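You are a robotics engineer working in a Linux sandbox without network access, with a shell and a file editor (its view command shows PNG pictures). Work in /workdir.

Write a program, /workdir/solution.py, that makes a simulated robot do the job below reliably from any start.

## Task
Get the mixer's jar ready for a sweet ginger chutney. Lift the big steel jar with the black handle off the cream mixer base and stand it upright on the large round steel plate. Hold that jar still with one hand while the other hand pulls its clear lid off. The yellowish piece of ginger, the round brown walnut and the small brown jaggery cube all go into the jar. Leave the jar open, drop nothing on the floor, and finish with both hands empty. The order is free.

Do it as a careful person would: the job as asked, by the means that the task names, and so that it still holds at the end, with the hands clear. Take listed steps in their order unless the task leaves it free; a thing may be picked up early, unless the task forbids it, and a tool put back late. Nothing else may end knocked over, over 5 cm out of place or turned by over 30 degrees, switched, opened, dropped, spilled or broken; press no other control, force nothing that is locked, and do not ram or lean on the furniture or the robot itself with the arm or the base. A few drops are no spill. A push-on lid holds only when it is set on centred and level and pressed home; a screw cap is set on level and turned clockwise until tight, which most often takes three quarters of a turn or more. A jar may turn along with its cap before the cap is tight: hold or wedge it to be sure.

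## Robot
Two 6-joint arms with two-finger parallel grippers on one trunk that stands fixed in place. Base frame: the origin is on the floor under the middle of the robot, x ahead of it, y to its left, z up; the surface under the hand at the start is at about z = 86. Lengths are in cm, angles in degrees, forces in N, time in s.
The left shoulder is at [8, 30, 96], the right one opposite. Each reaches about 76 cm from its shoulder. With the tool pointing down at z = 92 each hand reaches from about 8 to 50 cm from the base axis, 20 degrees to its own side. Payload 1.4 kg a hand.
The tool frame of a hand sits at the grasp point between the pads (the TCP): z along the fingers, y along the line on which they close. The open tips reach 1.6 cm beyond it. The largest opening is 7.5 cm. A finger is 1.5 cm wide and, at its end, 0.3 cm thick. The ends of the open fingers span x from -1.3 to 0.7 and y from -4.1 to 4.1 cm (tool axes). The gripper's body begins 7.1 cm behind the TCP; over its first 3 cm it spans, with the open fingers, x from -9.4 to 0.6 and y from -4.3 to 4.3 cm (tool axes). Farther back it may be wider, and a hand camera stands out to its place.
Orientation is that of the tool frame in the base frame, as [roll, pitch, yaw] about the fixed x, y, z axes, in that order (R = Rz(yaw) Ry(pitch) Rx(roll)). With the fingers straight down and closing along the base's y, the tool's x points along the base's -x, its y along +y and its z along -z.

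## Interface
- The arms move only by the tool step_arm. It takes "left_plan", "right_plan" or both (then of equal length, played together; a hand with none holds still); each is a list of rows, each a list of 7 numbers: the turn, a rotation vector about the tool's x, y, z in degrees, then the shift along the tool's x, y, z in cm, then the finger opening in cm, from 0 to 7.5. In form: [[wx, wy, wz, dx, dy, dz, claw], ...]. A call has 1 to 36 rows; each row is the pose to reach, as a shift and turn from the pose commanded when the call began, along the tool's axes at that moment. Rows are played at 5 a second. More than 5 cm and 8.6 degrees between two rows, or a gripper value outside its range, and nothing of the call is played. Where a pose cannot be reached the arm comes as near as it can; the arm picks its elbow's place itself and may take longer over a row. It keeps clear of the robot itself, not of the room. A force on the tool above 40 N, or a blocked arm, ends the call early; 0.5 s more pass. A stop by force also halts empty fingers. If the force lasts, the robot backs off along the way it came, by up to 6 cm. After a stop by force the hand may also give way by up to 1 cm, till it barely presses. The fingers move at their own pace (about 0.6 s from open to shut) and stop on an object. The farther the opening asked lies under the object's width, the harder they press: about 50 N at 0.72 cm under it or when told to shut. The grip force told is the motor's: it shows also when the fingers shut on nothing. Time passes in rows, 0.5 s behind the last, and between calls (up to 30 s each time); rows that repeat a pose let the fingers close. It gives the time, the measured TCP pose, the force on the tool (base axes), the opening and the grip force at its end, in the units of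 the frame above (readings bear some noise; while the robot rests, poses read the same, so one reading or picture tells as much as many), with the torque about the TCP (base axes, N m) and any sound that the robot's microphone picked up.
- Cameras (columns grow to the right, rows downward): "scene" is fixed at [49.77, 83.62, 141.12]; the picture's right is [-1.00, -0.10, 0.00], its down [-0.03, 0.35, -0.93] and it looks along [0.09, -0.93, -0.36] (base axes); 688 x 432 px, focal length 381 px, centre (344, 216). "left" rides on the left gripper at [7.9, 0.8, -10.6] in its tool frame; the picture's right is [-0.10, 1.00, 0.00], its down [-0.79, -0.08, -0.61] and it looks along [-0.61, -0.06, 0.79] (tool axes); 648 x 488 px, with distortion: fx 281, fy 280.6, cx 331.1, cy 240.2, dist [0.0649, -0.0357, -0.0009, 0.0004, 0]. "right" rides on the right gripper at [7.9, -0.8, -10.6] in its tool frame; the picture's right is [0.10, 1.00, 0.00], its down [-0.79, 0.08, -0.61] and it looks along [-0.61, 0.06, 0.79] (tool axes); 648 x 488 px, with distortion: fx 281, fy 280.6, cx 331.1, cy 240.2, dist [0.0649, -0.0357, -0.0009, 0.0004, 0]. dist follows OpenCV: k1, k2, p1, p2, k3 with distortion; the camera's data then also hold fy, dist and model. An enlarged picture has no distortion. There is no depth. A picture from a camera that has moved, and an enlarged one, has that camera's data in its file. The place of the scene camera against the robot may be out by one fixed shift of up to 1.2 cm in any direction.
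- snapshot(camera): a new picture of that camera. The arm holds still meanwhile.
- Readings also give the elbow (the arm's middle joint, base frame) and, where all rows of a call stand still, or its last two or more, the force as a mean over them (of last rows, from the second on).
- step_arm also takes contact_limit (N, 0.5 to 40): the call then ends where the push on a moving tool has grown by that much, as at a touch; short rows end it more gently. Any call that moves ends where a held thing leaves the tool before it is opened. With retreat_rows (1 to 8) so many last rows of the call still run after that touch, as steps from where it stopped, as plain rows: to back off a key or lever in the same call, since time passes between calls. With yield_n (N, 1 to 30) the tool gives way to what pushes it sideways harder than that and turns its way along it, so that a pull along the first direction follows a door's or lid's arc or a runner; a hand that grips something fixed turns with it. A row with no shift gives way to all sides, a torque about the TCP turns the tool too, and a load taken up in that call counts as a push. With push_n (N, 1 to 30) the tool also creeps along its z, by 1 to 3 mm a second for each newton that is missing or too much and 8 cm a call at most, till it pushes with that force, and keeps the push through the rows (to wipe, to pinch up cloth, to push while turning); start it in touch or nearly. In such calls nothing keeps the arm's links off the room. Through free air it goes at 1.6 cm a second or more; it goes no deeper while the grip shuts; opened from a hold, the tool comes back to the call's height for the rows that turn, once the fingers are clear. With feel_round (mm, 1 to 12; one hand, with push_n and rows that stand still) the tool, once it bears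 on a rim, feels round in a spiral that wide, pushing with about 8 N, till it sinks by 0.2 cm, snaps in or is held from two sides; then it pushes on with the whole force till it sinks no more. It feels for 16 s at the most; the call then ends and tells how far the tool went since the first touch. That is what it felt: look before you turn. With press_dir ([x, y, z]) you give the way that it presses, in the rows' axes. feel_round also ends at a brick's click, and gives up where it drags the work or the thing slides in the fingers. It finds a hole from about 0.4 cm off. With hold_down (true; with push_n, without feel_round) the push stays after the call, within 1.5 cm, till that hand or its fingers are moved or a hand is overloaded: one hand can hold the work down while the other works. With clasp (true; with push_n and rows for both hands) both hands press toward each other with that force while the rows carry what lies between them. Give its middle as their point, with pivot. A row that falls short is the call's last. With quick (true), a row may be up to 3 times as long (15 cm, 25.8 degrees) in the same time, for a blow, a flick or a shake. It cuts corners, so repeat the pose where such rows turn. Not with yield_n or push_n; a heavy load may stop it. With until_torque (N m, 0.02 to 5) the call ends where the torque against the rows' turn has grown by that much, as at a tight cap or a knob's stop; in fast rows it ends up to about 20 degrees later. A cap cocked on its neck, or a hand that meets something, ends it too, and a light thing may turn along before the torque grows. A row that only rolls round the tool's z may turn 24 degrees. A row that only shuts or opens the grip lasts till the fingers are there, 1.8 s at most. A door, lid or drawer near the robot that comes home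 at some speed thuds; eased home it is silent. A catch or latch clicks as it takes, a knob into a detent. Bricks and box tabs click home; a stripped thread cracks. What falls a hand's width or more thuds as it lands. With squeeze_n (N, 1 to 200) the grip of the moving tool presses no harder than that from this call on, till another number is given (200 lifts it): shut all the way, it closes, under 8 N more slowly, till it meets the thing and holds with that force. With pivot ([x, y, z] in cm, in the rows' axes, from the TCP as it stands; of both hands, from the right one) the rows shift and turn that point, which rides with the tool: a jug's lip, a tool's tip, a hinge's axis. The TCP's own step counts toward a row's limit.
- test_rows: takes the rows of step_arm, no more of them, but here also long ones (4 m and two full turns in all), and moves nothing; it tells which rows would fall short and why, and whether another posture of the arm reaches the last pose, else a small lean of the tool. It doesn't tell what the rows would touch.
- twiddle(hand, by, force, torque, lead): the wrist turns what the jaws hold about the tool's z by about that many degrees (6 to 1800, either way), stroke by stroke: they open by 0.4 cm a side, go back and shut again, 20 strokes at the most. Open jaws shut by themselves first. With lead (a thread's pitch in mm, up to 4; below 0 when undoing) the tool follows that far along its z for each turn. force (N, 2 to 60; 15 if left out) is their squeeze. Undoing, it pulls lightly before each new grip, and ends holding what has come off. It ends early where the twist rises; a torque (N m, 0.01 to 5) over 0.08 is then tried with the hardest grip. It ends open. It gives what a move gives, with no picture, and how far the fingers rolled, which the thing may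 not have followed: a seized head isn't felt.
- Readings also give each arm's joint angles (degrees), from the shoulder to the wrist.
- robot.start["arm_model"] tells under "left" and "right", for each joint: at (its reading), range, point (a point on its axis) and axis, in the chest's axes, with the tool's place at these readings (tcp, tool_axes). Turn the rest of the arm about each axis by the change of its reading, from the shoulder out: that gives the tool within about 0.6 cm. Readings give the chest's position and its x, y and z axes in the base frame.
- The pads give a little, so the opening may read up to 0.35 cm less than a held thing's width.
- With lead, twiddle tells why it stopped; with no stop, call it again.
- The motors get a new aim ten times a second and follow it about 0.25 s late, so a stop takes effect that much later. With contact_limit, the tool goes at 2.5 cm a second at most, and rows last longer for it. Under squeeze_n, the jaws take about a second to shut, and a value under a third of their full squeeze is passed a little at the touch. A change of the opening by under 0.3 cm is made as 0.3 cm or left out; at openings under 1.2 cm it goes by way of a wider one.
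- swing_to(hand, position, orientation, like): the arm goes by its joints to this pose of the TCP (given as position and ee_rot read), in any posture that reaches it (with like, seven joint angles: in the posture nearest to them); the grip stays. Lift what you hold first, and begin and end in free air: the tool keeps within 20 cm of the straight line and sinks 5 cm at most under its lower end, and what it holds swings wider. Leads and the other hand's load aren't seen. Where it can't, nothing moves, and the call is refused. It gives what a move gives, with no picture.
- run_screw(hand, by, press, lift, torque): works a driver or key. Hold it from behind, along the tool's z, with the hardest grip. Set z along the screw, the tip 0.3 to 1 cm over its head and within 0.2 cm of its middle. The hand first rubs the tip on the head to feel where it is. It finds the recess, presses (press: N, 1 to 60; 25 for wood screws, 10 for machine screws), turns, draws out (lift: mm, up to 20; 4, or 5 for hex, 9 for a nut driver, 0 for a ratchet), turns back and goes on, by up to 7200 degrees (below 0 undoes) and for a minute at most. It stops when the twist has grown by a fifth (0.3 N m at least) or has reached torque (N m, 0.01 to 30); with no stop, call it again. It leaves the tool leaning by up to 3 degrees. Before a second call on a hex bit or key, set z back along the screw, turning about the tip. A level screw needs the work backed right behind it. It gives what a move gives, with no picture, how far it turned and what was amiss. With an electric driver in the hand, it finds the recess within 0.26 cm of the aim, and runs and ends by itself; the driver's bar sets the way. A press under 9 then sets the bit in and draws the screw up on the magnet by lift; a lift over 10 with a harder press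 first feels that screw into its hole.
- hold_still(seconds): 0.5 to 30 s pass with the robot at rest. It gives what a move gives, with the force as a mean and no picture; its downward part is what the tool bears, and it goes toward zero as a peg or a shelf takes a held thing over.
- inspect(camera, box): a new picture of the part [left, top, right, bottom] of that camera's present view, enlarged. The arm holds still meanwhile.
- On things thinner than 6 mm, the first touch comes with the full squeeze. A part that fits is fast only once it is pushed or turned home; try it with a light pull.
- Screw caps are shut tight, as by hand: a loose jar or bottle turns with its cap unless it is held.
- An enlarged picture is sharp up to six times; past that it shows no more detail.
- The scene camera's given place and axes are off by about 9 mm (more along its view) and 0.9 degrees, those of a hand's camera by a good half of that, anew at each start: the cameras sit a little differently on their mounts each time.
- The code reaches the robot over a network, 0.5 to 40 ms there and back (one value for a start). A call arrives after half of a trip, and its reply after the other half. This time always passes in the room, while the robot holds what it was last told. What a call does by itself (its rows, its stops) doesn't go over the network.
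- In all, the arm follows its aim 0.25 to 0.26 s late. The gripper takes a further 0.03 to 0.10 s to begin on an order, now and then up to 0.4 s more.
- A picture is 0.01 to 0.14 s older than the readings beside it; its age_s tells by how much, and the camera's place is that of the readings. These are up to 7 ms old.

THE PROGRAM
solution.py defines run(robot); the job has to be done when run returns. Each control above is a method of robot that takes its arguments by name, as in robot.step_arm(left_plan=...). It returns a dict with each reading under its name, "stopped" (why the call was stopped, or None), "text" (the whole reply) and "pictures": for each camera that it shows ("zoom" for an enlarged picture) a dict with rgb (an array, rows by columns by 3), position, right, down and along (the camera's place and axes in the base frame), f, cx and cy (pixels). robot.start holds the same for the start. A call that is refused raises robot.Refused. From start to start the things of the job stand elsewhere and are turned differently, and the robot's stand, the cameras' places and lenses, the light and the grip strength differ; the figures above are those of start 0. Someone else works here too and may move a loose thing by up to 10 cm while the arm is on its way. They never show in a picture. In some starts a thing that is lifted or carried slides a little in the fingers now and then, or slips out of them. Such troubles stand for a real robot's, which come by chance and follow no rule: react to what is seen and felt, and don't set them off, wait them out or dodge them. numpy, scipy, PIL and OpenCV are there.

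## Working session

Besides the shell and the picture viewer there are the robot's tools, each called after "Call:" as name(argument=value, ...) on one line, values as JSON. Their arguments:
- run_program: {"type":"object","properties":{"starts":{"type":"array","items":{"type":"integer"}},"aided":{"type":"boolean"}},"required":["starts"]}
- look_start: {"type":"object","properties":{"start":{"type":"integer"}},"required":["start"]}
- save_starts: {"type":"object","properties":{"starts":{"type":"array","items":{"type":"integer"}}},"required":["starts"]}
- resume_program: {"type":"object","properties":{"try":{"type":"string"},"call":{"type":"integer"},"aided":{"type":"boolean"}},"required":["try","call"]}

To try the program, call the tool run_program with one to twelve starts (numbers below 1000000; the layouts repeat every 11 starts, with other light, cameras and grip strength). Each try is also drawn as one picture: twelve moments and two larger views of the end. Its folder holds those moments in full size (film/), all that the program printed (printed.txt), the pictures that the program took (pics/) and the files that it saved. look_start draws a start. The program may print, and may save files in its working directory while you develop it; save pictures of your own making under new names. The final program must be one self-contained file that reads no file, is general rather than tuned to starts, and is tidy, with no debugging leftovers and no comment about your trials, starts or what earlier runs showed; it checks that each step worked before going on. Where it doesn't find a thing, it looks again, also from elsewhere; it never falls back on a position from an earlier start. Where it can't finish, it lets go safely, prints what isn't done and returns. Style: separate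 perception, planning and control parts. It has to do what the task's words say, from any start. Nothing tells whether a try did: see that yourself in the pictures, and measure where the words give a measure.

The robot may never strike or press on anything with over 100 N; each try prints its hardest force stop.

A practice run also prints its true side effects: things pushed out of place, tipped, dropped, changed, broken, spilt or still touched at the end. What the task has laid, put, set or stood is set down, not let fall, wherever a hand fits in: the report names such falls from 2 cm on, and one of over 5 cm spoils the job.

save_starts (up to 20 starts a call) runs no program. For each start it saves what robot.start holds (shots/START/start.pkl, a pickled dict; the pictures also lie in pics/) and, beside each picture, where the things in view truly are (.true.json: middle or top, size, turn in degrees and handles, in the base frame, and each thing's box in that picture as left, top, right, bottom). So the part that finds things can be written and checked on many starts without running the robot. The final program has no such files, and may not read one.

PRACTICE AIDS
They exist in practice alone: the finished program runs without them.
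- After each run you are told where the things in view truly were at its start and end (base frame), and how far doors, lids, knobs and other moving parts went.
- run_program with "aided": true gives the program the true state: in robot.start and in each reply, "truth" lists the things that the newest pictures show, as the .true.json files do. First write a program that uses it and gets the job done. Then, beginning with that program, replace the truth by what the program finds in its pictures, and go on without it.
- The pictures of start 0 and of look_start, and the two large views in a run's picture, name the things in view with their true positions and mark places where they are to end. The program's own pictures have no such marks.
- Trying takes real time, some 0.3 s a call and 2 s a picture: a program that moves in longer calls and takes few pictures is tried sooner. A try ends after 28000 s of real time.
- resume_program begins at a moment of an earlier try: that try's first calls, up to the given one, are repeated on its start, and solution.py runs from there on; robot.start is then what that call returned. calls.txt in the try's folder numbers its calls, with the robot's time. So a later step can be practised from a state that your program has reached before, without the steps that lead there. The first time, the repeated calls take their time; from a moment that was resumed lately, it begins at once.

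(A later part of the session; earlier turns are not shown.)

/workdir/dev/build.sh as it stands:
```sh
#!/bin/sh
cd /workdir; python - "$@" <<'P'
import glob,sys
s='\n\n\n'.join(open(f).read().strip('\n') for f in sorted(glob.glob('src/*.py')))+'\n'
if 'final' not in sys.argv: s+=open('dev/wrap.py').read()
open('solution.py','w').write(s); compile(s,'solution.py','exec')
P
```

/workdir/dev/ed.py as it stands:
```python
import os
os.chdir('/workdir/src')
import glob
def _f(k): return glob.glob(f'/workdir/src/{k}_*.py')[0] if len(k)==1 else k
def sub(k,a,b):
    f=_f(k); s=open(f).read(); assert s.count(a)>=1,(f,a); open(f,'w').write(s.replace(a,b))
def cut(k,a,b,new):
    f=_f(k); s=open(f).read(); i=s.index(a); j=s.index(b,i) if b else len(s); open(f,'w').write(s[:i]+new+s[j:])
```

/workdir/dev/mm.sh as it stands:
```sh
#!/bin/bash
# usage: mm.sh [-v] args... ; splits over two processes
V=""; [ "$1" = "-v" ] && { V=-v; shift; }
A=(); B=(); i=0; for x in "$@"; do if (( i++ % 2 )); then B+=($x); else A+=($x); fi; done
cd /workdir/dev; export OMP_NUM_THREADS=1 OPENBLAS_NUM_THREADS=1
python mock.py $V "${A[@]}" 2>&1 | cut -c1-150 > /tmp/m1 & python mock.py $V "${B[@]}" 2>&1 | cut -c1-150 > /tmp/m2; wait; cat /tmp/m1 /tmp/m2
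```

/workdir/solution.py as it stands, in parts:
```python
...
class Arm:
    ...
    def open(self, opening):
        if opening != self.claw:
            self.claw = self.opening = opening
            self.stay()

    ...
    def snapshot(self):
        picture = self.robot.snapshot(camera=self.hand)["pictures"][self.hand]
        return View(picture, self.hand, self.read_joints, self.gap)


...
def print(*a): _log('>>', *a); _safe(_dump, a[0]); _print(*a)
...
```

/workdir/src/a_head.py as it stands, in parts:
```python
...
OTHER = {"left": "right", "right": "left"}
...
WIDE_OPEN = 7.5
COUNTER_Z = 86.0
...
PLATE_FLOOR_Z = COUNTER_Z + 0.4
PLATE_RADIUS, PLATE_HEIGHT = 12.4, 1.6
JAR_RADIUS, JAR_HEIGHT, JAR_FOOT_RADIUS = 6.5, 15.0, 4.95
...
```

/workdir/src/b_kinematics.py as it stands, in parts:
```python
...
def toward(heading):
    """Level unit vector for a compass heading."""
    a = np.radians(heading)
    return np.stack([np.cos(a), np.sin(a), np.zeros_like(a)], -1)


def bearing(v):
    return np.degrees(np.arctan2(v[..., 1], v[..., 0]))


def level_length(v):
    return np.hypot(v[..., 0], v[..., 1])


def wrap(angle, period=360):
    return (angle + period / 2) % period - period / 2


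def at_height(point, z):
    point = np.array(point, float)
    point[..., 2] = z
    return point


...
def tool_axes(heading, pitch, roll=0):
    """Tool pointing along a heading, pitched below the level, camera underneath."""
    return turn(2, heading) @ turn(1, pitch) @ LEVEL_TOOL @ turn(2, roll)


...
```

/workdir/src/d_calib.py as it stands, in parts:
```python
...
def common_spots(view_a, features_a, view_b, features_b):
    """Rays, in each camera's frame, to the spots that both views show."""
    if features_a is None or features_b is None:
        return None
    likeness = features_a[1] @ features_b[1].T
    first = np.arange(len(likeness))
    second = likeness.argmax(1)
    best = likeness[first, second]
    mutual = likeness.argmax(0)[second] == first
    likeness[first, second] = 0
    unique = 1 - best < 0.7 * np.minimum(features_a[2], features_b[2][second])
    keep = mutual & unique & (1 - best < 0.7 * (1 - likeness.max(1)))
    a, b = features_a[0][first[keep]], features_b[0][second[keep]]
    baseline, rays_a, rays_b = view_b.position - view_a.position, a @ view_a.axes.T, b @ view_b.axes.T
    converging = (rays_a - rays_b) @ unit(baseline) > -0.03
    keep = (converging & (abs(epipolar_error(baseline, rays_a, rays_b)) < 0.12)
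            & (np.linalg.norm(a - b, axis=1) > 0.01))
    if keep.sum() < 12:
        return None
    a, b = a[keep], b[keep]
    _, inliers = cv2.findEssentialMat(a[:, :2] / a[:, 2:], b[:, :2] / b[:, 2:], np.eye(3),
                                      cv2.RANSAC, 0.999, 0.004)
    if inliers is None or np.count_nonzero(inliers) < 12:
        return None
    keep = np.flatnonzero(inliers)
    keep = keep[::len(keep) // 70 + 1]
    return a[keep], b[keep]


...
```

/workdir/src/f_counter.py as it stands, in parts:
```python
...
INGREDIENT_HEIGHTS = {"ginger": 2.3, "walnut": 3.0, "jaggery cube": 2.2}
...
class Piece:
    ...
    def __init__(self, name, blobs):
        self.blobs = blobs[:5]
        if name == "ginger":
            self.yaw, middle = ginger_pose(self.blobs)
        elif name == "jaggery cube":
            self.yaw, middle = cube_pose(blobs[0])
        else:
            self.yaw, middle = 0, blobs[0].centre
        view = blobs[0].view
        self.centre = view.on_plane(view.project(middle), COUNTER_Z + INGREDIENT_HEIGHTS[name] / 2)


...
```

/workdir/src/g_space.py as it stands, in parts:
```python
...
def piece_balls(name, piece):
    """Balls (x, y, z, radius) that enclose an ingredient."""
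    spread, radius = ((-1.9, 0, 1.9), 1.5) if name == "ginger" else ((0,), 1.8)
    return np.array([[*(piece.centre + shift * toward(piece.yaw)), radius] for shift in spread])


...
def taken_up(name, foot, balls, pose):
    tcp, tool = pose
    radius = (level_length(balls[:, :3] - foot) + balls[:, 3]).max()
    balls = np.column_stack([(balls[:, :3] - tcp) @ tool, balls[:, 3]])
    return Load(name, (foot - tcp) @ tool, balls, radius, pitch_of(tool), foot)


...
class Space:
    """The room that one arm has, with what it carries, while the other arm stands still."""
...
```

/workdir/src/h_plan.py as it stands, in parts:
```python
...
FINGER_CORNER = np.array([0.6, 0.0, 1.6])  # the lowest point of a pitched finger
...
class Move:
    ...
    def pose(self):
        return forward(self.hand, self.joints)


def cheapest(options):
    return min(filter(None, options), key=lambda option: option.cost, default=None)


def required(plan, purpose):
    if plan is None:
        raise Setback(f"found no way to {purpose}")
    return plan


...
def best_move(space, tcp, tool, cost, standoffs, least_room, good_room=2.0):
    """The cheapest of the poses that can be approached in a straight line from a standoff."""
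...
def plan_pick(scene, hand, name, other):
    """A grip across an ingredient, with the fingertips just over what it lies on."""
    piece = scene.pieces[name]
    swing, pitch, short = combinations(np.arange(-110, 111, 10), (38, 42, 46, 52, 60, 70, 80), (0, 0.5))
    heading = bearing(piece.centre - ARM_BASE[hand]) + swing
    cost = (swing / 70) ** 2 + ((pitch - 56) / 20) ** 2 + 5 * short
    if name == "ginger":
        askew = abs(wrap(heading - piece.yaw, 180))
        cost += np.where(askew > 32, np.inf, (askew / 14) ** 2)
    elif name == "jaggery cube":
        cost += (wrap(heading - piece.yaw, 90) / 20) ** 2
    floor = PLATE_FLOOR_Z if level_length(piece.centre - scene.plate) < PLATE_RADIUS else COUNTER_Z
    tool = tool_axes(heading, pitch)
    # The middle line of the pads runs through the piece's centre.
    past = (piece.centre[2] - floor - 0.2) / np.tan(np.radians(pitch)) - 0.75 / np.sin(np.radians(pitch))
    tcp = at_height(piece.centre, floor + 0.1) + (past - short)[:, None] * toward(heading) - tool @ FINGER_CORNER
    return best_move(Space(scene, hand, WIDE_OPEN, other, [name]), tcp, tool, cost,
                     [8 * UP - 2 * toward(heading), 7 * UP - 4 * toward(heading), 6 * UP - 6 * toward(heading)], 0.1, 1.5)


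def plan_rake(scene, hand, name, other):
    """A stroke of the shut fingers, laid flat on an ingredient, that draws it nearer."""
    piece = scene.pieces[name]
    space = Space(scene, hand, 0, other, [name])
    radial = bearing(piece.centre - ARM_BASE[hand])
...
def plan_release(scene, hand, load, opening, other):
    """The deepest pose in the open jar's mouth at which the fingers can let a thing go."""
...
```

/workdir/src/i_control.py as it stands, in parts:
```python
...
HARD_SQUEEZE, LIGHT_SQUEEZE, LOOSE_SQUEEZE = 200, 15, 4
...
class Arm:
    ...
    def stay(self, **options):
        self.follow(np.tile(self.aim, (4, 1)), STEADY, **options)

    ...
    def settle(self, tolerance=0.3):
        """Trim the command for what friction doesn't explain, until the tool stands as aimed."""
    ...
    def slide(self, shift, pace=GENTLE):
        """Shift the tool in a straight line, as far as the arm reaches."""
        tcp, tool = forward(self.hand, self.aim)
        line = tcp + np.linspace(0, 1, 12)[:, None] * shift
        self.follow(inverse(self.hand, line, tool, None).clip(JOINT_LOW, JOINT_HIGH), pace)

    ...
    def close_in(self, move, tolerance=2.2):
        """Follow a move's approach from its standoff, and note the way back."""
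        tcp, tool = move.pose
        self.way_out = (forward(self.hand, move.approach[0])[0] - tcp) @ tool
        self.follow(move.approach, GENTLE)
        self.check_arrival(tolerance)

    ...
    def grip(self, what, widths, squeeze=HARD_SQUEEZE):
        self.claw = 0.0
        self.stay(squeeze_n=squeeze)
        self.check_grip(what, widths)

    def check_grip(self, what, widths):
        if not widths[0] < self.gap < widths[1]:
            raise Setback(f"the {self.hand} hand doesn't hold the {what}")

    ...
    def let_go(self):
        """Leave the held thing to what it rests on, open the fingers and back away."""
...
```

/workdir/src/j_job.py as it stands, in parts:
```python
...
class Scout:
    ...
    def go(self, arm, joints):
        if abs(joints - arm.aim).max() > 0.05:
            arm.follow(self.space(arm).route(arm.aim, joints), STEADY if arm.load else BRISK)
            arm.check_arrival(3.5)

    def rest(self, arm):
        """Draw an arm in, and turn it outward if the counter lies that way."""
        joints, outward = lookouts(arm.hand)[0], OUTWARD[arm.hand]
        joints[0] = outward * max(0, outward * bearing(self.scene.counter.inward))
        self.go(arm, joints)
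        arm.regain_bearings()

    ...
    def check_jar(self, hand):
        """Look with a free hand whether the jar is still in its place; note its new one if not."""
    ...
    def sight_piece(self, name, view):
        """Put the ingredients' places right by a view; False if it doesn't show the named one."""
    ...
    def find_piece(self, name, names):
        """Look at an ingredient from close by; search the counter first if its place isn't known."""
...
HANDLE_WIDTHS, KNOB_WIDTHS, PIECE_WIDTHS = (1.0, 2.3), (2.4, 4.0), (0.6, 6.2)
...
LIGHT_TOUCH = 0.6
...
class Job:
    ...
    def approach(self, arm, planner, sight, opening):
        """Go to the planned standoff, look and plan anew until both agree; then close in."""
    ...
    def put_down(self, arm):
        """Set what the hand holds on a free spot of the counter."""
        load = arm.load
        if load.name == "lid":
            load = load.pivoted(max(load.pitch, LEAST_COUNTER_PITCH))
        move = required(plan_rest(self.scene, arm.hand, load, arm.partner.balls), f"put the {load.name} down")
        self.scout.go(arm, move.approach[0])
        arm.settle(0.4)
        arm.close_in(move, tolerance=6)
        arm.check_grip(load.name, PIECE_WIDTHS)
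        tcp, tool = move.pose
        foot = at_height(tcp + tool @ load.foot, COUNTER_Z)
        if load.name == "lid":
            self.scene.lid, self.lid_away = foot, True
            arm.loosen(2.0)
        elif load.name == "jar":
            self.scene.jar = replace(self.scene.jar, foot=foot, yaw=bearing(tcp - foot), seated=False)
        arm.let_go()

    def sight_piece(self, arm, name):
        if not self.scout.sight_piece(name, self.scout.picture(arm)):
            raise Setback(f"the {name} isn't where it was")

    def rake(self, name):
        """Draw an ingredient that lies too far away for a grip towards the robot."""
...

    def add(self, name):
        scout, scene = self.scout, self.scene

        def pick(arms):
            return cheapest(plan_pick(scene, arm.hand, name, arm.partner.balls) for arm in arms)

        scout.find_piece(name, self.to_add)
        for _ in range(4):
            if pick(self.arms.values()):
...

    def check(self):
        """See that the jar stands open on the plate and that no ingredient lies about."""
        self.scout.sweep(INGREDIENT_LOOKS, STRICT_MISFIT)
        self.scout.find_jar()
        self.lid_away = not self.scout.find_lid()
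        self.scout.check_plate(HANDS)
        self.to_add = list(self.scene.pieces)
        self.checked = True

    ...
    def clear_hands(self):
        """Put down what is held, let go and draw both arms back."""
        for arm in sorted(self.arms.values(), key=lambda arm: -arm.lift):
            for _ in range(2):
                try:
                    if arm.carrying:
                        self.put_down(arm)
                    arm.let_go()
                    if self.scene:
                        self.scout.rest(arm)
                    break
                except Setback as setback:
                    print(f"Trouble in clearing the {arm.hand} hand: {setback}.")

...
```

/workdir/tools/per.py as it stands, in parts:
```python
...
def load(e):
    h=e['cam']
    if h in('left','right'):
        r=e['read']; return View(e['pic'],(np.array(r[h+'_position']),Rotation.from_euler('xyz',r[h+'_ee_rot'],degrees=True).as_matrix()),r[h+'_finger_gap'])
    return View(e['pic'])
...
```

```bash
cd /workdir && cat > dev/replay.py <<'E'
import numpy as np,pickle
from scipy.spatial.transform import Rotation
def run(robot):
    L=pickle.load(open('/workdir/runs/RUN/rec.pkl','rb'))
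    for i in range(FROM+1,TO+1):
        n,k,_=L[i]; r=getattr(robot,n)(**k)
        if n=='step_arm':
            R=Rotation.from_euler('xyz',r['left_ee_rot'],degrees=True).as_matrix(); s=robot.snapshot(camera='left')
            print(i,r['time_s'],r['left_finger_gap'],r['left_grasp_force'],r['stopped'],[(((np.array(t['centre'])-r['left_position'])@R).round(1).tolist(),t['yaw'],t['tilt']) for t in s['truth'] if 'jag' in t['name']])
    for _ in range(2):
        r=robot.hold_still(seconds=30); print(r['left_finger_gap'])
E
sed 's/RUN/026_start53/; s/FROM/177/; s/TO+/184+/' dev/replay.py > solution.py; sed -n 176,186p runs/026_start53/calls.txt | tr '\n' ';'
```

```text
176 404.6 s step_arm;177 406.3 s step_arm;178 411.5 s step_arm;179 413.2 s step_arm;180 416.6 s step_arm;181 422.6 s step_arm;182 426.2 s step_arm;183 426.5 s snapshot;184 430.3 s step_arm;185 436.5 s step_arm;186 438.3 s step_arm;
```

Call:
resume_program(try="026_start53", call=177, aided=true)

```text
start 53: the program ran to its end; ended at 489 s after 15 calls; force stops 0; side effects: none; picture: runs/028_start53/film.png
truly, at the start (base frame, cm): big mixer jar middle [66.6, -18.4, 108.5], turned 119.0 degrees; steel plate middle [59.5, 7.5, 86.8], turned 2.0 degrees; ginger middle [70.3, 35.3, 87.1], turned -151.0 degrees; walnut middle [56.4, 26.0, 87.5], turned -87.0 degrees; jaggery cube middle [63.2, 34.1, 87.1], turned 62.0 degrees; mixer grinder middle [68.0, -20.5, 94.2], turned 119.0 degrees; spice top drawer middle [63.1, -34.0, 66.4], slid to 0.0 (shut 0.0, open 40.0); plate top drawer middle [63.6, 22.0, 63.1], slid to 0.0 (shut 0.0, open 40.0); mixer grinder cord middle [76.5, -20.9, 86.9]; steel tumbler middle [80.0, 35.2, 90.3], turned 179.0 degrees; mixer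 speed knob middle [78.0, -15.0, 91.9], turned to -60.0 degrees (shut -60.0, open 60.0); lime middle [76.8, 47.7, 87.8], turned -58.0 degrees; big mixer jar lid middle [67.8, -20.6, 118.0], turned 119.0 degrees; lime middle [76.4, 53.3, 88.0], turned -46.0 degrees
truly, at the end (base frame, cm): big mixer jar middle [59.1, 10.5, 93.9], turned 105.0 degrees; steel plate middle [59.5, 7.5, 86.8], turned 2.0 degrees; ginger middle [70.3, 35.3, 87.1], turned -151.0 degrees; jaggery cube middle [59.6, 4.8, 90.2], turned 141.0 degrees; mixer grinder middle [68.0, -20.5, 94.2], turned 119.0 degrees; mixer speed knob middle [78.0, -15.0, 91.9], turned to -60.0 degrees (shut -60.0, open 60.0); steel tumbler middle [80.0, 35.2, 90.3], turned 179.0 degrees; mixer grinder cord middle [76.5, -20.9, 86.9]; puri press lid middle [95.3, 23.4, 100.7], turned to 105.0 degrees (shut 0.0, open 105.0); puri press middle [95.0, 10.7, 87.8], turned -91.0 degrees; big mixer jar lid middle [60.3, -43.4, 88.0], turned 57.0 degrees
truly, parts that move: spice top drawer slides from 0 (shut) to 400 (open) mm: 0 at the start, 0 to 0 on the way, 0 at the end; plate top drawer slides from 0 (shut) to 400 (open) mm: 0 at the start, 0 to 0 on the way, 0 at the end; mixer speed knob turns from -60 (shut) to 60 (open) degrees: -60 at the start, -60 to -60 on the way, -60 at the end; puri press lid turns from 0 (shut) to 105 (open) degrees: 105 at the start, 105 to 105 on the way, 105 at the end; lime press plunger slides from 0 (shut) to 78 (open) mm: -0 at the start, -0 to -0 on the way, -0 at the end
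178 411.3 2.4 13.1 None [([0.2, -0.0, 2.1], 62.0, 0)]
179 412.9 2.4 12.9 None [([0.2, -0.1, 2.1], 62.0, 0)]
180 416.1 2.4 12.2 None [([0.2, -0.3, 2.2], 61.0, 1)]
181 421.5 2.4 12.8 None [([0.6, 0.5, 2.0], 64.0, 3)]
182 424.9 2.4 12.6 None [([0.6, 0.5, 2.0], 64.0, 3)]
184 428.3 2.4 12.5 None [([0.6, 0.5, 2.0], 64.0, 3)]
0.0
0.0
```

```bash
cd /workdir && cat > solution.py <<'E'
import numpy as np
def run(robot):
    last=None
    for i in range(14):
        r=robot.hold_still(seconds=.5); s=robot.snapshot(camera='left')
        o=(r['left_finger_gap'],round(r['left_grasp_force']),[(t['centre'],t['yaw'],t['tilt']) for t in s['truth'] if 'jag' in t['name']])
        if o!=last: print(r['time_s'],*o)
        last=o
E
```

```text
(no output)
```

Call:
resume_program(try="026_start53", call=183, aided=true)

```text
start 53: the program ran to its end; ended at 442 s after 28 calls; force stops 0; side effects: none; picture: runs/029_start53/film.png
truly, at the start (base frame, cm): big mixer jar middle [66.6, -18.4, 108.5], turned 119.0 degrees; steel plate middle [59.5, 7.5, 86.8], turned 2.0 degrees; ginger middle [70.3, 35.3, 87.1], turned -151.0 degrees; walnut middle [56.4, 26.0, 87.5], turned -87.0 degrees; jaggery cube middle [63.2, 34.1, 87.1], turned 62.0 degrees; mixer grinder middle [68.0, -20.5, 94.2], turned 119.0 degrees; spice top drawer middle [63.1, -34.0, 66.4], slid to 0.0 (shut 0.0, open 40.0); plate top drawer middle [63.6, 22.0, 63.1], slid to 0.0 (shut 0.0, open 40.0); mixer grinder cord middle [76.5, -20.9, 86.9]; steel tumbler middle [80.0, 35.2, 90.3], turned 179.0 degrees; mixer speed knob middle [78.0, -15.0, 91.9], turned to -60.0 degrees (shut -60.0, open 60.0); lime middle [76.8, 47.7, 87.8], turned -58.0 degrees; big mixer jar lid middle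 [67.8, -20.6, 118.0], turned 119.0 degrees; lime middle [76.4, 53.3, 88.0], turned -46.0 degrees
truly, at the end (base frame, cm): big mixer jar middle [59.1, 10.5, 93.9], turned 105.0 degrees; steel plate middle [59.5, 7.5, 86.8], turned 2.0 degrees; ginger middle [70.3, 35.3, 87.1], turned -151.0 degrees; mixer grinder middle [68.0, -20.5, 94.2], turned 119.0 degrees; mixer speed knob middle [78.0, -15.0, 91.9], turned to -60.0 degrees (shut -60.0, open 60.0); steel tumbler middle [80.0, 35.2, 90.3], turned 179.0 degrees; mixer grinder cord middle [76.5, -20.9, 86.9]; puri press lid middle [95.3, 23.4, 100.7], turned to 105.0 degrees (shut 0.0, open 105.0); puri press middle [95.0, 10.7, 87.8], turned -91.0 degrees
truly, parts that move: spice top drawer slides from 0 (shut) to 400 (open) mm: 0 at the start, 0 to 0 on the way, 0 at the end; plate top drawer slides from 0 (shut) to 400 (open) mm: 0 at the start, 0 to 0 on the way, 0 at the end; mixer speed knob turns from -60 (shut) to 60 (open) degrees: -60 at the start, -60 to -60 on the way, -60 at the end; puri press lid turns from 0 (shut) to 105 (open) degrees: 105 at the start, 105 to 105 on the way, 105 at the end; lime press plunger slides from 0 (shut) to 78 (open) mm: -0 at the start, -0 to -0 on the way, -0 at the end
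427.5 2.4 13 [([58.2, 8.4, 105.5], 64.0, 3)]
429.7 2.18 0 [([61.0, 7.2, 99.0], -110.0, 98)]
430.8 0.31 0 [([57.1, 7.2, 90.2], -163.0, 111)]
431.8 0.0 41 [([57.1, 7.2, 90.2], -163.0, 111)]
432.9 0.0 42 [([57.1, 7.2, 90.2], -163.0, 111)]
435.1 0.0 41 [([57.1, 7.2, 90.2], -163.0, 111)]
436.1 0.0 42 [([57.1, 7.2, 90.2], -163.0, 111)]
441.5 0.0 41 [([57.1, 7.2, 90.2], -163.0, 111)]
```

```bash
cd /workdir/dev && cat > e10.py <<'E'
from ed import *
sub('d','likeness = features_a[1] @ features_b[1].T','likeness = features_a[1].astype(np.float32) @ features_b[1].astype(np.float32).T')
cut('h','''    if name == "ginger":
        askew''','''    return best_move(Space(scene, hand, WIDE_OPEN, other, [name])''','''    floor = PLATE_FLOOR_Z if level_length(piece.centre - scene.plate) < PLATE_RADIUS else COUNTER_Z
    # How far the tips go past the piece's centre, so that the pads' middle line runs through it.
    past = (INGREDIENT_HEIGHTS[name] / 2 - 0.2) / np.tan(np.radians(pitch)) - 0.65 / np.sin(np.radians(pitch))
    if name == "ginger":
        askew = abs(wrap(heading - piece.yaw, 180))
        cost += np.where(askew > 32, np.inf, (askew / 14) ** 2)
    elif name == "jaggery cube":
        askew = abs(wrap(heading - piece.yaw, 90))
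        cost += (askew / 20) ** 2
        past += 0.5 - askew / 60  # flat on two faces, a deeper grip holds better
    tool = tool_axes(heading, pitch)
    tcp = at_height(piece.centre, floor + 0.1) + (past - short)[:, None] * toward(heading) - tool @ FINGER_CORNER
''')
cut('j','''    def add(self, name):''','''    def check(self):''','''    def pick_up(self, name):
        scout, scene = self.scout, self.scene

        def pick(arms):
            return cheapest(plan_pick(scene, arm.hand, name, arm.partner.balls) for arm in arms)

        scout.find_piece(name, self.to_add)
        for _ in range(4):
            if pick(self.arms.values()):
                break
            self.rake(name)
            scout.find_piece(name, self.to_add)
        arm = self.arms[required(pick(self.arms.values()), f"grip the {name}").hand]
        scout.rest(arm.partner)
        self.approach(arm, lambda: required(pick([arm]), f"grip the {name}"),
                      lambda arm: self.sight_piece(arm, name), WIDE_OPEN)
        scout.marks.pop(name, None)
        arm.stay(lift=-LIGHT_TOUCH)
        arm.grip(name, PIECE_WIDTHS, LIGHT_SQUEEZE)
        arm.stay(lift=0.0)
        piece = scene.pieces.pop(name)
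        arm.load = taken_up(name, at_height(piece.centre, COUNTER_Z), piece_balls(name, piece), arm.pose)
        arm.slide(arm.pose[1] @ arm.way_out)
        return arm

    def lower_into_jar(self, arm):
        for _ in range(3):
            arm.check_grip(arm.load.name, PIECE_WIDTHS)
            arm.opening = arm.gap + 1.2
            release = required(plan_release(self.scene, arm.hand, arm.load, arm.opening, arm.partner.balls),
                               "reach into the jar")
            self.scout.go(arm, release.approach[0])
            if self.scout.check_jar(OTHER[arm.hand]):
                break
        arm.settle()
        arm.close_in(release)
        arm.check_grip(arm.load.name, PIECE_WIDTHS)

    def add(self, name):
        arm = self.pick_up(name)
        try:
            self.lower_into_jar(arm)
        except Setback:
            arm.stay()
            if arm.carrying or level_length(arm.pose[0] - self.scene.jar.foot) > JAR_RADIUS - 1.5:
                raise
            print(f"The {name} left the fingers early, over the jar's mouth.")
        self.to_add.remove(name)
        arm.let_go()

''')
sub('j','''                try:
                    if arm.carrying:
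''','''                try:
                    if arm.load:
                        arm.stay()  # fingers that have lost their hold shut meanwhile
                    if arm.carrying:
''')
sub('j','''            self.scene.jar = replace(self.scene.jar, foot=foot, yaw=bearing(tcp - foot), seated=False)
''','''            self.scene.jar = replace(self.scene.jar, foot=foot, yaw=bearing(tcp - foot), seated=False)
''')
E
python e10.py; ./mm.sh 11 12 13 15 16 17 18 19 20 21 | head -30
```

```text
== 11 sim 990 cpu 14 left [] off 0.0
== 13 sim 882 cpu 12 left [] off 0.0
== 16 sim 955 cpu 10 left [] off 0.0
== 18 sim 865 cpu 11 left [] off 0.0
== 20 sim 850 cpu 12 left [] off 0.0
== 12 sim 851 cpu 12 left [] off 0.0
== 15 sim 1088 cpu 12 left [] off 1.7
== 17 sim 1411 cpu 19 left [] off 3.4
== 19 sim 872 cpu 10 left [] off 0.0
== 21 sim 1079 cpu 12 left [] off 0.0
```

```bash
cd /workdir/dev && ./build.sh
```

```text
(no output)
```

Call:
run_program(starts=[59,60,61,64,65,66])

```text
start 59: the program crashed; ended at 122 s after 58 calls; force stops 0; side effects: none; picture: runs/030_start59/film.png
truly, at the start (base frame, cm): big mixer jar middle [67.4, -30.6, 108.5], turned 113.0 degrees; steel plate middle [75.2, -5.1, 86.8], turned 79.0 degrees; ginger middle [76.1, 17.8, 87.1], turned 85.0 degrees; walnut middle [59.0, 3.2, 87.5], turned 92.0 degrees; jaggery cube middle [66.3, 23.1, 87.1], turned -154.0 degrees; mixer grinder middle [68.6, -32.9, 94.2], turned 113.0 degrees; spice top drawer middle [62.4, -45.8, 66.4], slid to 0.0 (shut 0.0, open 40.0); mixer grinder cord middle [77.1, -34.2, 86.9]; mixer speed knob middle [79.1, -28.4, 91.9], turned to -60.0 degrees (shut -60.0, open 60.0); big mixer jar lid middle [68.4, -33.0, 118.0], turned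 113.0 degrees; plate top drawer middle [68.4, 9.8, 63.1], slid to 0.0 (shut 0.0, open 40.0); lime middle [84.1, 34.1, 87.8], turned -64.0 degrees
truly, at the end (base frame, cm): big mixer jar middle [67.4, -30.6, 108.5], turned 113.0 degrees; steel plate middle [75.2, -5.1, 86.8], turned 79.0 degrees; ginger middle [76.1, 17.8, 87.1], turned 85.0 degrees; walnut middle [59.0, 3.2, 87.5], turned 92.0 degrees; jaggery cube middle [66.3, 23.1, 87.1], turned -154.0 degrees; big mixer jar lid middle [68.4, -33.0, 118.0], turned 113.0 degrees; mixer grinder middle [68.6, -32.9, 94.2], turned 113.0 degrees; mixer speed knob middle [79.1, -28.4, 91.9], turned to -60.0 degrees (shut -60.0, open 60.0)
truly, parts that move: spice top drawer slides from 0 (shut) to 400 (open) mm: 0 at the start, 0 to 0 on the way, 0 at the end; mixer speed knob turns from -60 (shut) to 60 (open) degrees: -60 at the start, -60 to -60 on the way, -60 at the end; plate top drawer slides from 0 (shut) to 400 (open) mm: 0 at the start, 0 to 0 on the way, 0 at the end; cutlery top drawer slides from 0 (shut) to 400 (open) mm: 0 at the start, 0 to 0 on the way, 0 at the end
Traceback (most recent call last):
  File "solution.py", line 2384, in run
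    try: _run(rec)
         ~~~~^^^^^
  File "solution.py", line 2319, in run
    Job(robot).run()
    ~~~~~~~~~~~~~~^^
  File "solution.py", line 2310, in run
    steps[words]()
    ~~~~~~~~~~~~^^
  File "solution.py", line 2353, in g
    _log(_safe(show, *a, **k)); return f(*a, **k)
                                       ~^^^^^^^^^
  File "solution.py", line 2084, in move_jar
    scout.find_jar()
    ~~~~~~~~~~~~~~^^
  File "solution.py", line 2348, in g
    r = f(*a, **k); t = _safe(show, r, *a, **k); t and _log(t); return r
  File "solution.py", line 2348, in g
    r = f(*a, **k); t = _safe(show, r, *a, **k); t and _log(t); return r
  File "solution.py", line 1903, in find_jar
    views = self.look_with(HANDS, scene.jar.foot + 9 * UP, JAR_FRAMING, (-20, 20))
  File "solution.py", line 1839, in look_with
    views += self.look(arm, target, framing, asides)
             ~~~~~~~~~^^^^^^^^^^^^^^^^^^^^^^^^^^^^^^
  File "solution.py", line 1833, in look
    views.append(self.picture(arm))
                 ~~~~~~~~~~~~^^^^^
  File "solution.py", line 1792, in picture
    self.calibration.solve((6, 2, 1))
    ~~~~~~~~~~~~~~~~~~~~~~^^^^^^^^^^^
  File "solution.py", line 506, in solve
    view.mask_gripper(*self.place(view, play))
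    ~~~~~~~~~~~~~~~~~^^^^^^^^^^^^^^^^^^^^^^^^^
  File "solution.py", line 224, in mask_gripper
    clear = self._frame.copy()
            ^^^^^^^^^^^^^^^^
AttributeError: 'NoneType' object has no attribute 'copy'

start 60: the program crashed; ended at 118 s after 58 calls; force stops 0; side effects: none; picture: runs/030_start60/film.png
truly, at the start (base frame, cm): big mixer jar middle [72.2, -26.9, 108.5], turned 124.0 degrees; steel plate middle [62.6, -2.7, 86.8], turned -176.0 degrees; ginger middle [72.7, 16.8, 87.1], turned -17.0 degrees; walnut middle [66.8, 26.2, 87.5], turned -106.0 degrees; jaggery cube middle [59.0, 14.8, 87.1], turned -49.0 degrees; mixer grinder middle [73.8, -28.8, 94.2], turned 124.0 degrees; lime middle [75.9, 39.9, 87.8], turned -53.0 degrees; lime middle [75.0, 45.4, 88.0], turned -41.0 degrees; spice top drawer middle [70.2, -42.7, 66.4], slid to 0.0 (shut 0.0, open 40.0); steel tumbler middle [80.4, 27.7, 90.3], turned -176.0 degrees; plate top drawer middle [65.3, 13.1, 63.1], slid to 0.0 (shut 0.0, open 40.0); mixer grinder cord middle [82.3, -28.5, 86.9]; mixer speed knob middle [83.2, -22.4, 91.9], turned to -60.0 degrees (shut -60.0, open 60.0); big mixer jar lid middle [73.6, -28.9, 118.0], turned 124.0 degrees
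truly, at the end (base frame, cm): big mixer jar middle [72.2, -26.9, 108.5], turned 124.0 degrees; steel plate middle [62.6, -2.7, 86.8], turned -176.0 degrees; ginger middle [72.7, 16.8, 87.1], turned -17.0 degrees; walnut middle [66.8, 26.2, 87.5], turned -106.0 degrees; jaggery cube middle [59.0, 14.8, 87.1], turned -49.0 degrees; big mixer jar lid middle [73.6, -28.9, 118.0], turned 124.0 degrees; mixer grinder middle [73.8, -28.8, 94.2], turned 124.0 degrees
truly, parts that move: spice top drawer slides from 0 (shut) to 400 (open) mm: 0 at the start, 0 to 0 on the way, 0 at the end; plate top drawer slides from 0 (shut) to 400 (open) mm: 0 at the start, 0 to 0 on the way, 0 at the end; mixer speed knob turns from -60 (shut) to 60 (open) degrees: -60 at the start, -60 to -60 on the way, -60 at the end; cutlery top drawer slides from 0 (shut) to 400 (open) mm: 0 at the start, 0 to 0 on the way, 0 at the end
Traceback (most recent call last):
  File "solution.py", line 2384, in run
    try: _run(rec)
         ~~~~^^^^^
  File "solution.py", line 2319, in run
    Job(robot).run()
    ~~~~~~~~~~~~~~^^
  File "solution.py", line 2310, in run
    steps[words]()
    ~~~~~~~~~~~~^^
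  File "solution.py", line 2353, in g
    _log(_safe(show, *a, **k)); return f(*a, **k)
                                       ~^^^^^^^^^
  File "solution.py", line 2084, in move_jar
    scout.find_jar()
    ~~~~~~~~~~~~~~^^
  File "solution.py", line 2348, in g
    r = f(*a, **k); t = _safe(show, r, *a, **k); t and _log(t); return r
  File "solution.py", line 2348, in g
    r = f(*a, **k); t = _safe(show, r, *a, **k); t and _log(t); return r
  File "solution.py", line 1903, in find_jar
    views = self.look_with(HANDS, scene.jar.foot + 9 * UP, JAR_FRAMING, (-20, 20))
  File "solution.py", line 1839, in look_with
    views += self.look(arm, target, framing, asides)
             ~~~~~~~~~^^^^^^^^^^^^^^^^^^^^^^^^^^^^^^
  File "solution.py", line 1833, in look
    views.append(self.picture(arm))
                 ~~~~~~~~~~~~^^^^^
  File "solution.py", line 1792, in picture
    self.calibration.solve((6, 2, 1))
    ~~~~~~~~~~~~~~~~~~~~~~^^^^^^^^^^^
  File "solution.py", line 506, in solve
    view.mask_gripper(*self.place(view, play))
    ~~~~~~~~~~~~~~~~~^^^^^^^^^^^^^^^^^^^^^^^^^
  File "solution.py", line 224, in mask_gripper
    clear = self._frame.copy()
            ^^^^^^^^^^^^^^^^
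AttributeError: 'NoneType' object has no attribute 'copy'

start 61: the program crashed; ended at 124 s after 59 calls; force stops 0; side effects: none; picture: runs/030_start61/film.png
truly, at the start (base frame, cm): big mixer jar middle [56.2, 40.5, 108.5], turned 171.0 degrees; steel plate middle [32.1, 50.3, 86.8], turned -129.0 degrees; ginger middle [9.3, 78.4, 87.1], turned 172.0 degrees; walnut middle [14.2, 53.0, 87.5], turned 172.0 degrees; jaggery cube middle [23.7, 65.2, 87.1], turned 114.0 degrees; mixer grinder middle [58.8, 40.3, 94.2], turned 171.0 degrees; mixer grinder cord middle [64.4, 46.8, 86.9]; mixer speed knob middle [60.6, 51.5, 91.9], turned to -60.0 degrees (shut -60.0, open 60.0); spice top drawer middle [66.4, 28.2, 66.4], slid to 0.0 (shut 0.0, open 40.0); big mixer jar lid middle [58.7, 40.1, 118.0], turned 171.0 degrees; mixer grinder plug middle [69.7, 63.4, 88.1], turned -126.0 degrees
truly, at the end (base frame, cm): big mixer jar middle [56.2, 40.5, 108.5], turned 171.0 degrees; steel plate middle [32.1, 50.3, 86.8], turned -129.0 degrees; ginger middle [9.3, 78.4, 87.1], turned 172.0 degrees; walnut middle [14.2, 53.0, 87.5], turned 172.0 degrees; jaggery cube middle [23.7, 65.2, 87.1], turned 114.0 degrees; big mixer jar lid middle [58.7, 40.1, 118.0], turned 171.0 degrees; mixer grinder middle [58.8, 40.3, 94.2], turned 171.0 degrees; mixer speed knob middle [60.6, 51.5, 91.9], turned to -60.0 degrees (shut -60.0, open 60.0); mixer grinder cord middle [64.4, 46.8, 86.9]
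truly, parts that move: mixer speed knob turns from -60 (shut) to 60 (open) degrees: -60 at the start, -60 to -60 on the way, -60 at the end; spice top drawer slides from 0 (shut) to 400 (open) mm: 0 at the start, 0 to 0 on the way, 0 at the end; puri press lid turns from 0 (shut) to 105 (open) degrees: 105 at the start, 105 to 105 on the way, 105 at the end; plate top drawer slides from 0 (shut) to 400 (open) mm: 0 at the start, 0 to 0 on the way, 0 at the end
Traceback (most recent call last):
  File "solution.py", line 2384, in run
    try: _run(rec)
         ~~~~^^^^^
  File "solution.py", line 2319, in run
    Job(robot).run()
    ~~~~~~~~~~~~~~^^
  File "solution.py", line 2310, in run
    steps[words]()
    ~~~~~~~~~~~~^^
  File "solution.py", line 2353, in g
    _log(_safe(show, *a, **k)); return f(*a, **k)
                                       ~^^^^^^^^^
  File "solution.py", line 2084, in move_jar
    scout.find_jar()
    ~~~~~~~~~~~~~~^^
  File "solution.py", line 2348, in g
    r = f(*a, **k); t = _safe(show, r, *a, **k); t and _log(t); return r
  File "solution.py", line 2348, in g
    r = f(*a, **k); t = _safe(show, r, *a, **k); t and _log(t); return r
  File "solution.py", line 1903, in find_jar
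    views = self.look_with(HANDS, scene.jar.foot + 9 * UP, JAR_FRAMING, (-20, 20))
  File "solution.py", line 1839, in look_with
    views += self.look(arm, target, framing, asides)
             ~~~~~~~~~^^^^^^^^^^^^^^^^^^^^^^^^^^^^^^
  File "solution.py", line 1833, in look
    views.append(self.picture(arm))
                 ~~~~~~~~~~~~^^^^^
  File "solution.py", line 1792, in picture
    self.calibration.solve((6, 2, 1))
    ~~~~~~~~~~~~~~~~~~~~~~^^^^^^^^^^^
  File "solution.py", line 506, in solve
    view.mask_gripper(*self.place(view, play))
    ~~~~~~~~~~~~~~~~~^^^^^^^^^^^^^^^^^^^^^^^^^
  File "solution.py", line 224, in mask_gripper
    clear = self._frame.copy()
            ^^^^^^^^^^^^^^^^
AttributeError: 'NoneType' object has no attribute 'copy'

start 64: the program crashed; ended at 121 s after 58 calls; force stops 0; side effects: none; picture: runs/030_start64/film.png
truly, at the start (base frame, cm): big mixer jar middle [66.6, -18.4, 108.5], turned 119.0 degrees; steel plate middle [59.5, 7.5, 86.8], turned 2.0 degrees; ginger middle [70.3, 35.3, 87.1], turned -151.0 degrees; walnut middle [56.4, 26.0, 87.5], turned -87.0 degrees; jaggery cube middle [63.2, 34.1, 87.1], turned 62.0 degrees; mixer grinder middle [68.0, -20.5, 94.2], turned 119.0 degrees; spice top drawer middle [63.1, -34.0, 66.4], slid to 0.0 (shut 0.0, open 40.0); plate top drawer middle [63.6, 22.0, 63.1], slid to 0.0 (shut 0.0, open 40.0); mixer grinder cord middle [76.5, -20.9, 86.9]; steel tumbler middle [80.0, 35.2, 90.3], turned 179.0 degrees; mixer speed knob middle [78.0, -15.0, 91.9], turned to -60.0 degrees (shut -60.0, open 60.0); lime middle [76.8, 47.7, 87.8], turned -58.0 degrees; big mixer jar lid middle [67.8, -20.6, 118.0], turned 119.0 degrees; lime middle [76.4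, 53.3, 88.0], turned -46.0 degrees
truly, at the end (base frame, cm): big mixer jar middle [66.6, -18.4, 108.5], turned 119.0 degrees; steel plate middle [59.5, 7.5, 86.8], turned 2.0 degrees; ginger middle [70.3, 35.3, 87.1], turned -151.0 degrees; walnut middle [56.4, 26.0, 87.5], turned -87.0 degrees; jaggery cube middle [63.2, 34.1, 87.1], turned 62.0 degrees; big mixer jar lid middle [67.8, -20.6, 118.0], turned 119.0 degrees; mixer grinder middle [68.0, -20.5, 94.2], turned 119.0 degrees
truly, parts that move: spice top drawer slides from 0 (shut) to 400 (open) mm: 0 at the start, 0 to 0 on the way, 0 at the end; plate top drawer slides from 0 (shut) to 400 (open) mm: 0 at the start, 0 to 0 on the way, 0 at the end; mixer speed knob turns from -60 (shut) to 60 (open) degrees: -60 at the start, -60 to -60 on the way, -60 at the end
Traceback (most recent call last):
  File "solution.py", line 2384, in run
    try: _run(rec)
         ~~~~^^^^^
  File "solution.py", line 2319, in run
    Job(robot).run()
    ~~~~~~~~~~~~~~^^
  File "solution.py", line 2310, in run
    steps[words]()
    ~~~~~~~~~~~~^^
  File "solution.py", line 2353, in g
    _log(_safe(show, *a, **k)); return f(*a, **k)
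                                       ~^^^^^^^^^
  File "solution.py", line 2084, in move_jar
    scout.find_jar()
    ~~~~~~~~~~~~~~^^
  File "solution.py", line 2348, in g
    r = f(*a, **k); t = _safe(show, r, *a, **k); t and _log(t); return r
  File "solution.py", line 2348, in g
    r = f(*a, **k); t = _safe(show, r, *a, **k); t and _log(t); return r
  File "solution.py", line 1903, in find_jar
    views = self.look_with(HANDS, scene.jar.foot + 9 * UP, JAR_FRAMING, (-20, 20))
  File "solution.py", line 1839, in look_with
    views += self.look(arm, target, framing, asides)
             ~~~~~~~~~^^^^^^^^^^^^^^^^^^^^^^^^^^^^^^
  File "solution.py", line 1833, in look
    views.append(self.picture(arm))
                 ~~~~~~~~~~~~^^^^^
  File "solution.py", line 1792, in picture
    self.calibration.solve((6, 2, 1))
    ~~~~~~~~~~~~~~~~~~~~~~^^^^^^^^^^^
  File "solution.py", line 506, in solve
    view.mask_gripper(*self.place(view, play))
    ~~~~~~~~~~~~~~~~~^^^^^^^^^^^^^^^^^^^^^^^^^
  File "solution.py", line 224, in mask_gripper
    clear = self._frame.copy()
            ^^^^^^^^^^^^^^^^
AttributeError: 'NoneType' object has no attribute 'copy'

start 65: the program crashed; ended at 121 s after 58 calls; force stops 0; side effects: none; picture: runs/030_start65/film.png
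truly, at the start (base frame, cm): big mixer jar middle [75.0, -18.0, 108.5], turned -9.0 degrees; steel plate middle [62.6, 9.3, 86.8], turned -179.0 degrees; ginger middle [60.9, 30.5, 87.1], turned -8.0 degrees; walnut middle [57.7, 37.2, 87.5], turned -62.0 degrees; jaggery cube middle [68.1, 28.4, 87.1], turned -86.0 degrees; mixer grinder middle [72.4, -17.3, 94.2], turned 121.0 degrees; spice top drawer middle [68.2, -31.0, 66.4], slid to 0.0 (shut 0.0, open 40.0); plate top drawer middle [66.1, 24.9, 63.1], slid to 0.0 (shut 0.0, open 40.0); mixer grinder cord middle [81.0, -17.4, 86.9]; steel tumbler middle [81.9, 38.8, 90.3], turned -179.0 degrees; lime middle [78.1, 51.2, 87.8], turned -56.0 degrees
truly, at the end (base frame, cm): big mixer jar middle [75.0, -18.0, 108.5], turned -9.0 degrees; steel plate middle [62.6, 9.3, 86.8], turned -179.0 degrees; ginger middle [60.9, 30.5, 87.1], turned -8.0 degrees; walnut middle [57.7, 37.2, 87.5], turned -62.0 degrees; jaggery cube middle [68.1, 28.4, 87.1], turned -86.0 degrees; big mixer jar lid middle [72.5, -17.6, 118.0], turned -9.0 degrees; mixer grinder middle [72.4, -17.3, 94.2], turned 121.0 degrees
truly, parts that move: spice top drawer slides from 0 (shut) to 400 (open) mm: 0 at the start, 0 to 0 on the way, 0 at the end; plate top drawer slides from 0 (shut) to 400 (open) mm: 0 at the start, 0 to 0 on the way, 0 at the end; mixer speed knob turns from -60 (shut) to 60 (open) degrees: -60 at the start, -60 to -60 on the way, -60 at the end
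Traceback (most recent call last):
  File "solution.py", line 2384, in run
    try: _run(rec)
         ~~~~^^^^^
  File "solution.py", line 2319, in run
    Job(robot).run()
    ~~~~~~~~~~~~~~^^
  File "solution.py", line 2310, in run
    steps[words]()
    ~~~~~~~~~~~~^^
  File "solution.py", line 2353, in g
    _log(_safe(show, *a, **k)); return f(*a, **k)
                                       ~^^^^^^^^^
  File "solution.py", line 2084, in move_jar
    scout.find_jar()
    ~~~~~~~~~~~~~~^^
  File "solution.py", line 2348, in g
    r = f(*a, **k); t = _safe(show, r, *a, **k); t and _log(t); return r
  File "solution.py", line 2348, in g
    r = f(*a, **k); t = _safe(show, r, *a, **k); t and _log(t); return r
  File "solution.py", line 1903, in find_jar
    views = self.look_with(HANDS, scene.jar.foot + 9 * UP, JAR_FRAMING, (-20, 20))
  File "solution.py", line 1839, in look_with
    views += self.look(arm, target, framing, asides)
             ~~~~~~~~~^^^^^^^^^^^^^^^^^^^^^^^^^^^^^^
  File "solution.py", line 1833, in look
    views.append(self.picture(arm))
                 ~~~~~~~~~~~~^^^^^
  File "solution.py", line 1792, in picture
    self.calibration.solve((6, 2, 1))
    ~~~~~~~~~~~~~~~~~~~~~~^^^^^^^^^^^
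  File "solution.py", line 506, in solve
    view.mask_gripper(*self.place(view, play))
    ~~~~~~~~~~~~~~~~~^^^^^^^^^^^^^^^^^^^^^^^^^
  File "solution.py", line 224, in mask_gripper
    clear = self._frame.copy()
            ^^^^^^^^^^^^^^^^
AttributeError: 'NoneType' object has no attribute 'copy'

start 66: the program crashed; ended at 121 s after 58 calls; force stops 0; side effects: none; picture: runs/030_start66/film.png
truly, at the start (base frame, cm): big mixer jar middle [63.9, -25.5, 108.5], turned 116.0 degrees; steel plate middle [57.9, -0.2, 86.8], turned 176.0 degrees; ginger middle [77.3, 14.8, 87.1], turned -114.0 degrees; walnut middle [54.1, 31.6, 87.5], turned 63.0 degrees; jaggery cube middle [67.8, 14.4, 87.1], turned -87.0 degrees; mixer grinder middle [65.2, -27.7, 94.2], turned 116.0 degrees; spice top drawer middle [59.7, -40.9, 66.4], slid to 0.0 (shut 0.0, open 40.0); mixer grinder cord middle [73.7, -28.5, 86.9]; mixer speed knob middle [75.4, -22.7, 91.9], turned to -60.0 degrees (shut -60.0, open 60.0); plate top drawer middle [62.8, 15.0, 63.1], slid to 0.0 (shut 0.0, open 40.0); big mixer jar lid middle [65.0, -27.8, 118.0], turned 116.0 degrees; lime middle [77.3, 40.1, 87.8], turned -61.0 degrees; steel tumbler middle [79.9, 27.3, 90.3], turned 176.0 degrees; lime middle [77.2, 45.6, 88.0], turned -49.0 degrees; spice third drawer middle [59.7, -40.9, 49.8], slid to 0.0 (shut 0.0, open 40.0)
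truly, at the end (base frame, cm): big mixer jar middle [63.9, -25.5, 108.5], turned 116.0 degrees; steel plate middle [57.9, -0.2, 86.8], turned 176.0 degrees; ginger middle [77.3, 14.8, 87.1], turned -114.0 degrees; walnut middle [54.1, 31.6, 87.5], turned 63.0 degrees; jaggery cube middle [67.8, 14.4, 87.1], turned -87.0 degrees; big mixer jar lid middle [65.0, -27.8, 118.0], turned 116.0 degrees; mixer grinder middle [65.2, -27.7, 94.2], turned 116.0 degrees
truly, parts that move: spice top drawer slides from 0 (shut) to 400 (open) mm: 0 at the start, 0 to 0 on the way, 0 at the end; mixer speed knob turns from -60 (shut) to 60 (open) degrees: -60 at the start, -60 to -60 on the way, -60 at the end; plate top drawer slides from 0 (shut) to 400 (open) mm: 0 at the start, 0 to 0 on the way, 0 at the end; spice third drawer slides from 0 (shut) to 400 (open) mm: 0 at the start, 0 to 0 on the way, 0 at the end
Traceback (most recent call last):
  File "solution.py", line 2384, in run
    try: _run(rec)
         ~~~~^^^^^
  File "solution.py", line 2319, in run
    Job(robot).run()
    ~~~~~~~~~~~~~~^^
  File "solution.py", line 2310, in run
    steps[words]()
    ~~~~~~~~~~~~^^
  File "solution.py", line 2353, in g
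    _log(_safe(show, *a, **k)); return f(*a, **k)
                                       ~^^^^^^^^^
  File "solution.py", line 2084, in move_jar
    scout.find_jar()
    ~~~~~~~~~~~~~~^^
  File "solution.py", line 2348, in g
    r = f(*a, **k); t = _safe(show, r, *a, **k); t and _log(t); return r
  File "solution.py", line 2348, in g
    r = f(*a, **k); t = _safe(show, r, *a, **k); t and _log(t); return r
  File "solution.py", line 1903, in find_jar
    views = self.look_with(HANDS, scene.jar.foot + 9 * UP, JAR_FRAMING, (-20, 20))
  File "solution.py", line 1839, in look_with
    views += self.look(arm, target, framing, asides)
             ~~~~~~~~~^^^^^^^^^^^^^^^^^^^^^^^^^^^^^^
  File "solution.py", line 1833, in look
    views.append(self.picture(arm))
                 ~~~~~~~~~~~~^^^^^
  File "solution.py", line 1792, in picture
    self.calibration.solve((6, 2, 1))
    ~~~~~~~~~~~~~~~~~~~~~~^^^^^^^^^^^
  File "solution.py", line 506, in solve
    view.mask_gripper(*self.place(view, play))
    ~~~~~~~~~~~~~~~~~^^^^^^^^^^^^^^^^^^^^^^^^^
  File "solution.py", line 224, in mask_gripper
    clear = self._frame.copy()
            ^^^^^^^^^^^^^^^^
AttributeError: 'NoneType' object has no attribute 'copy'
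```

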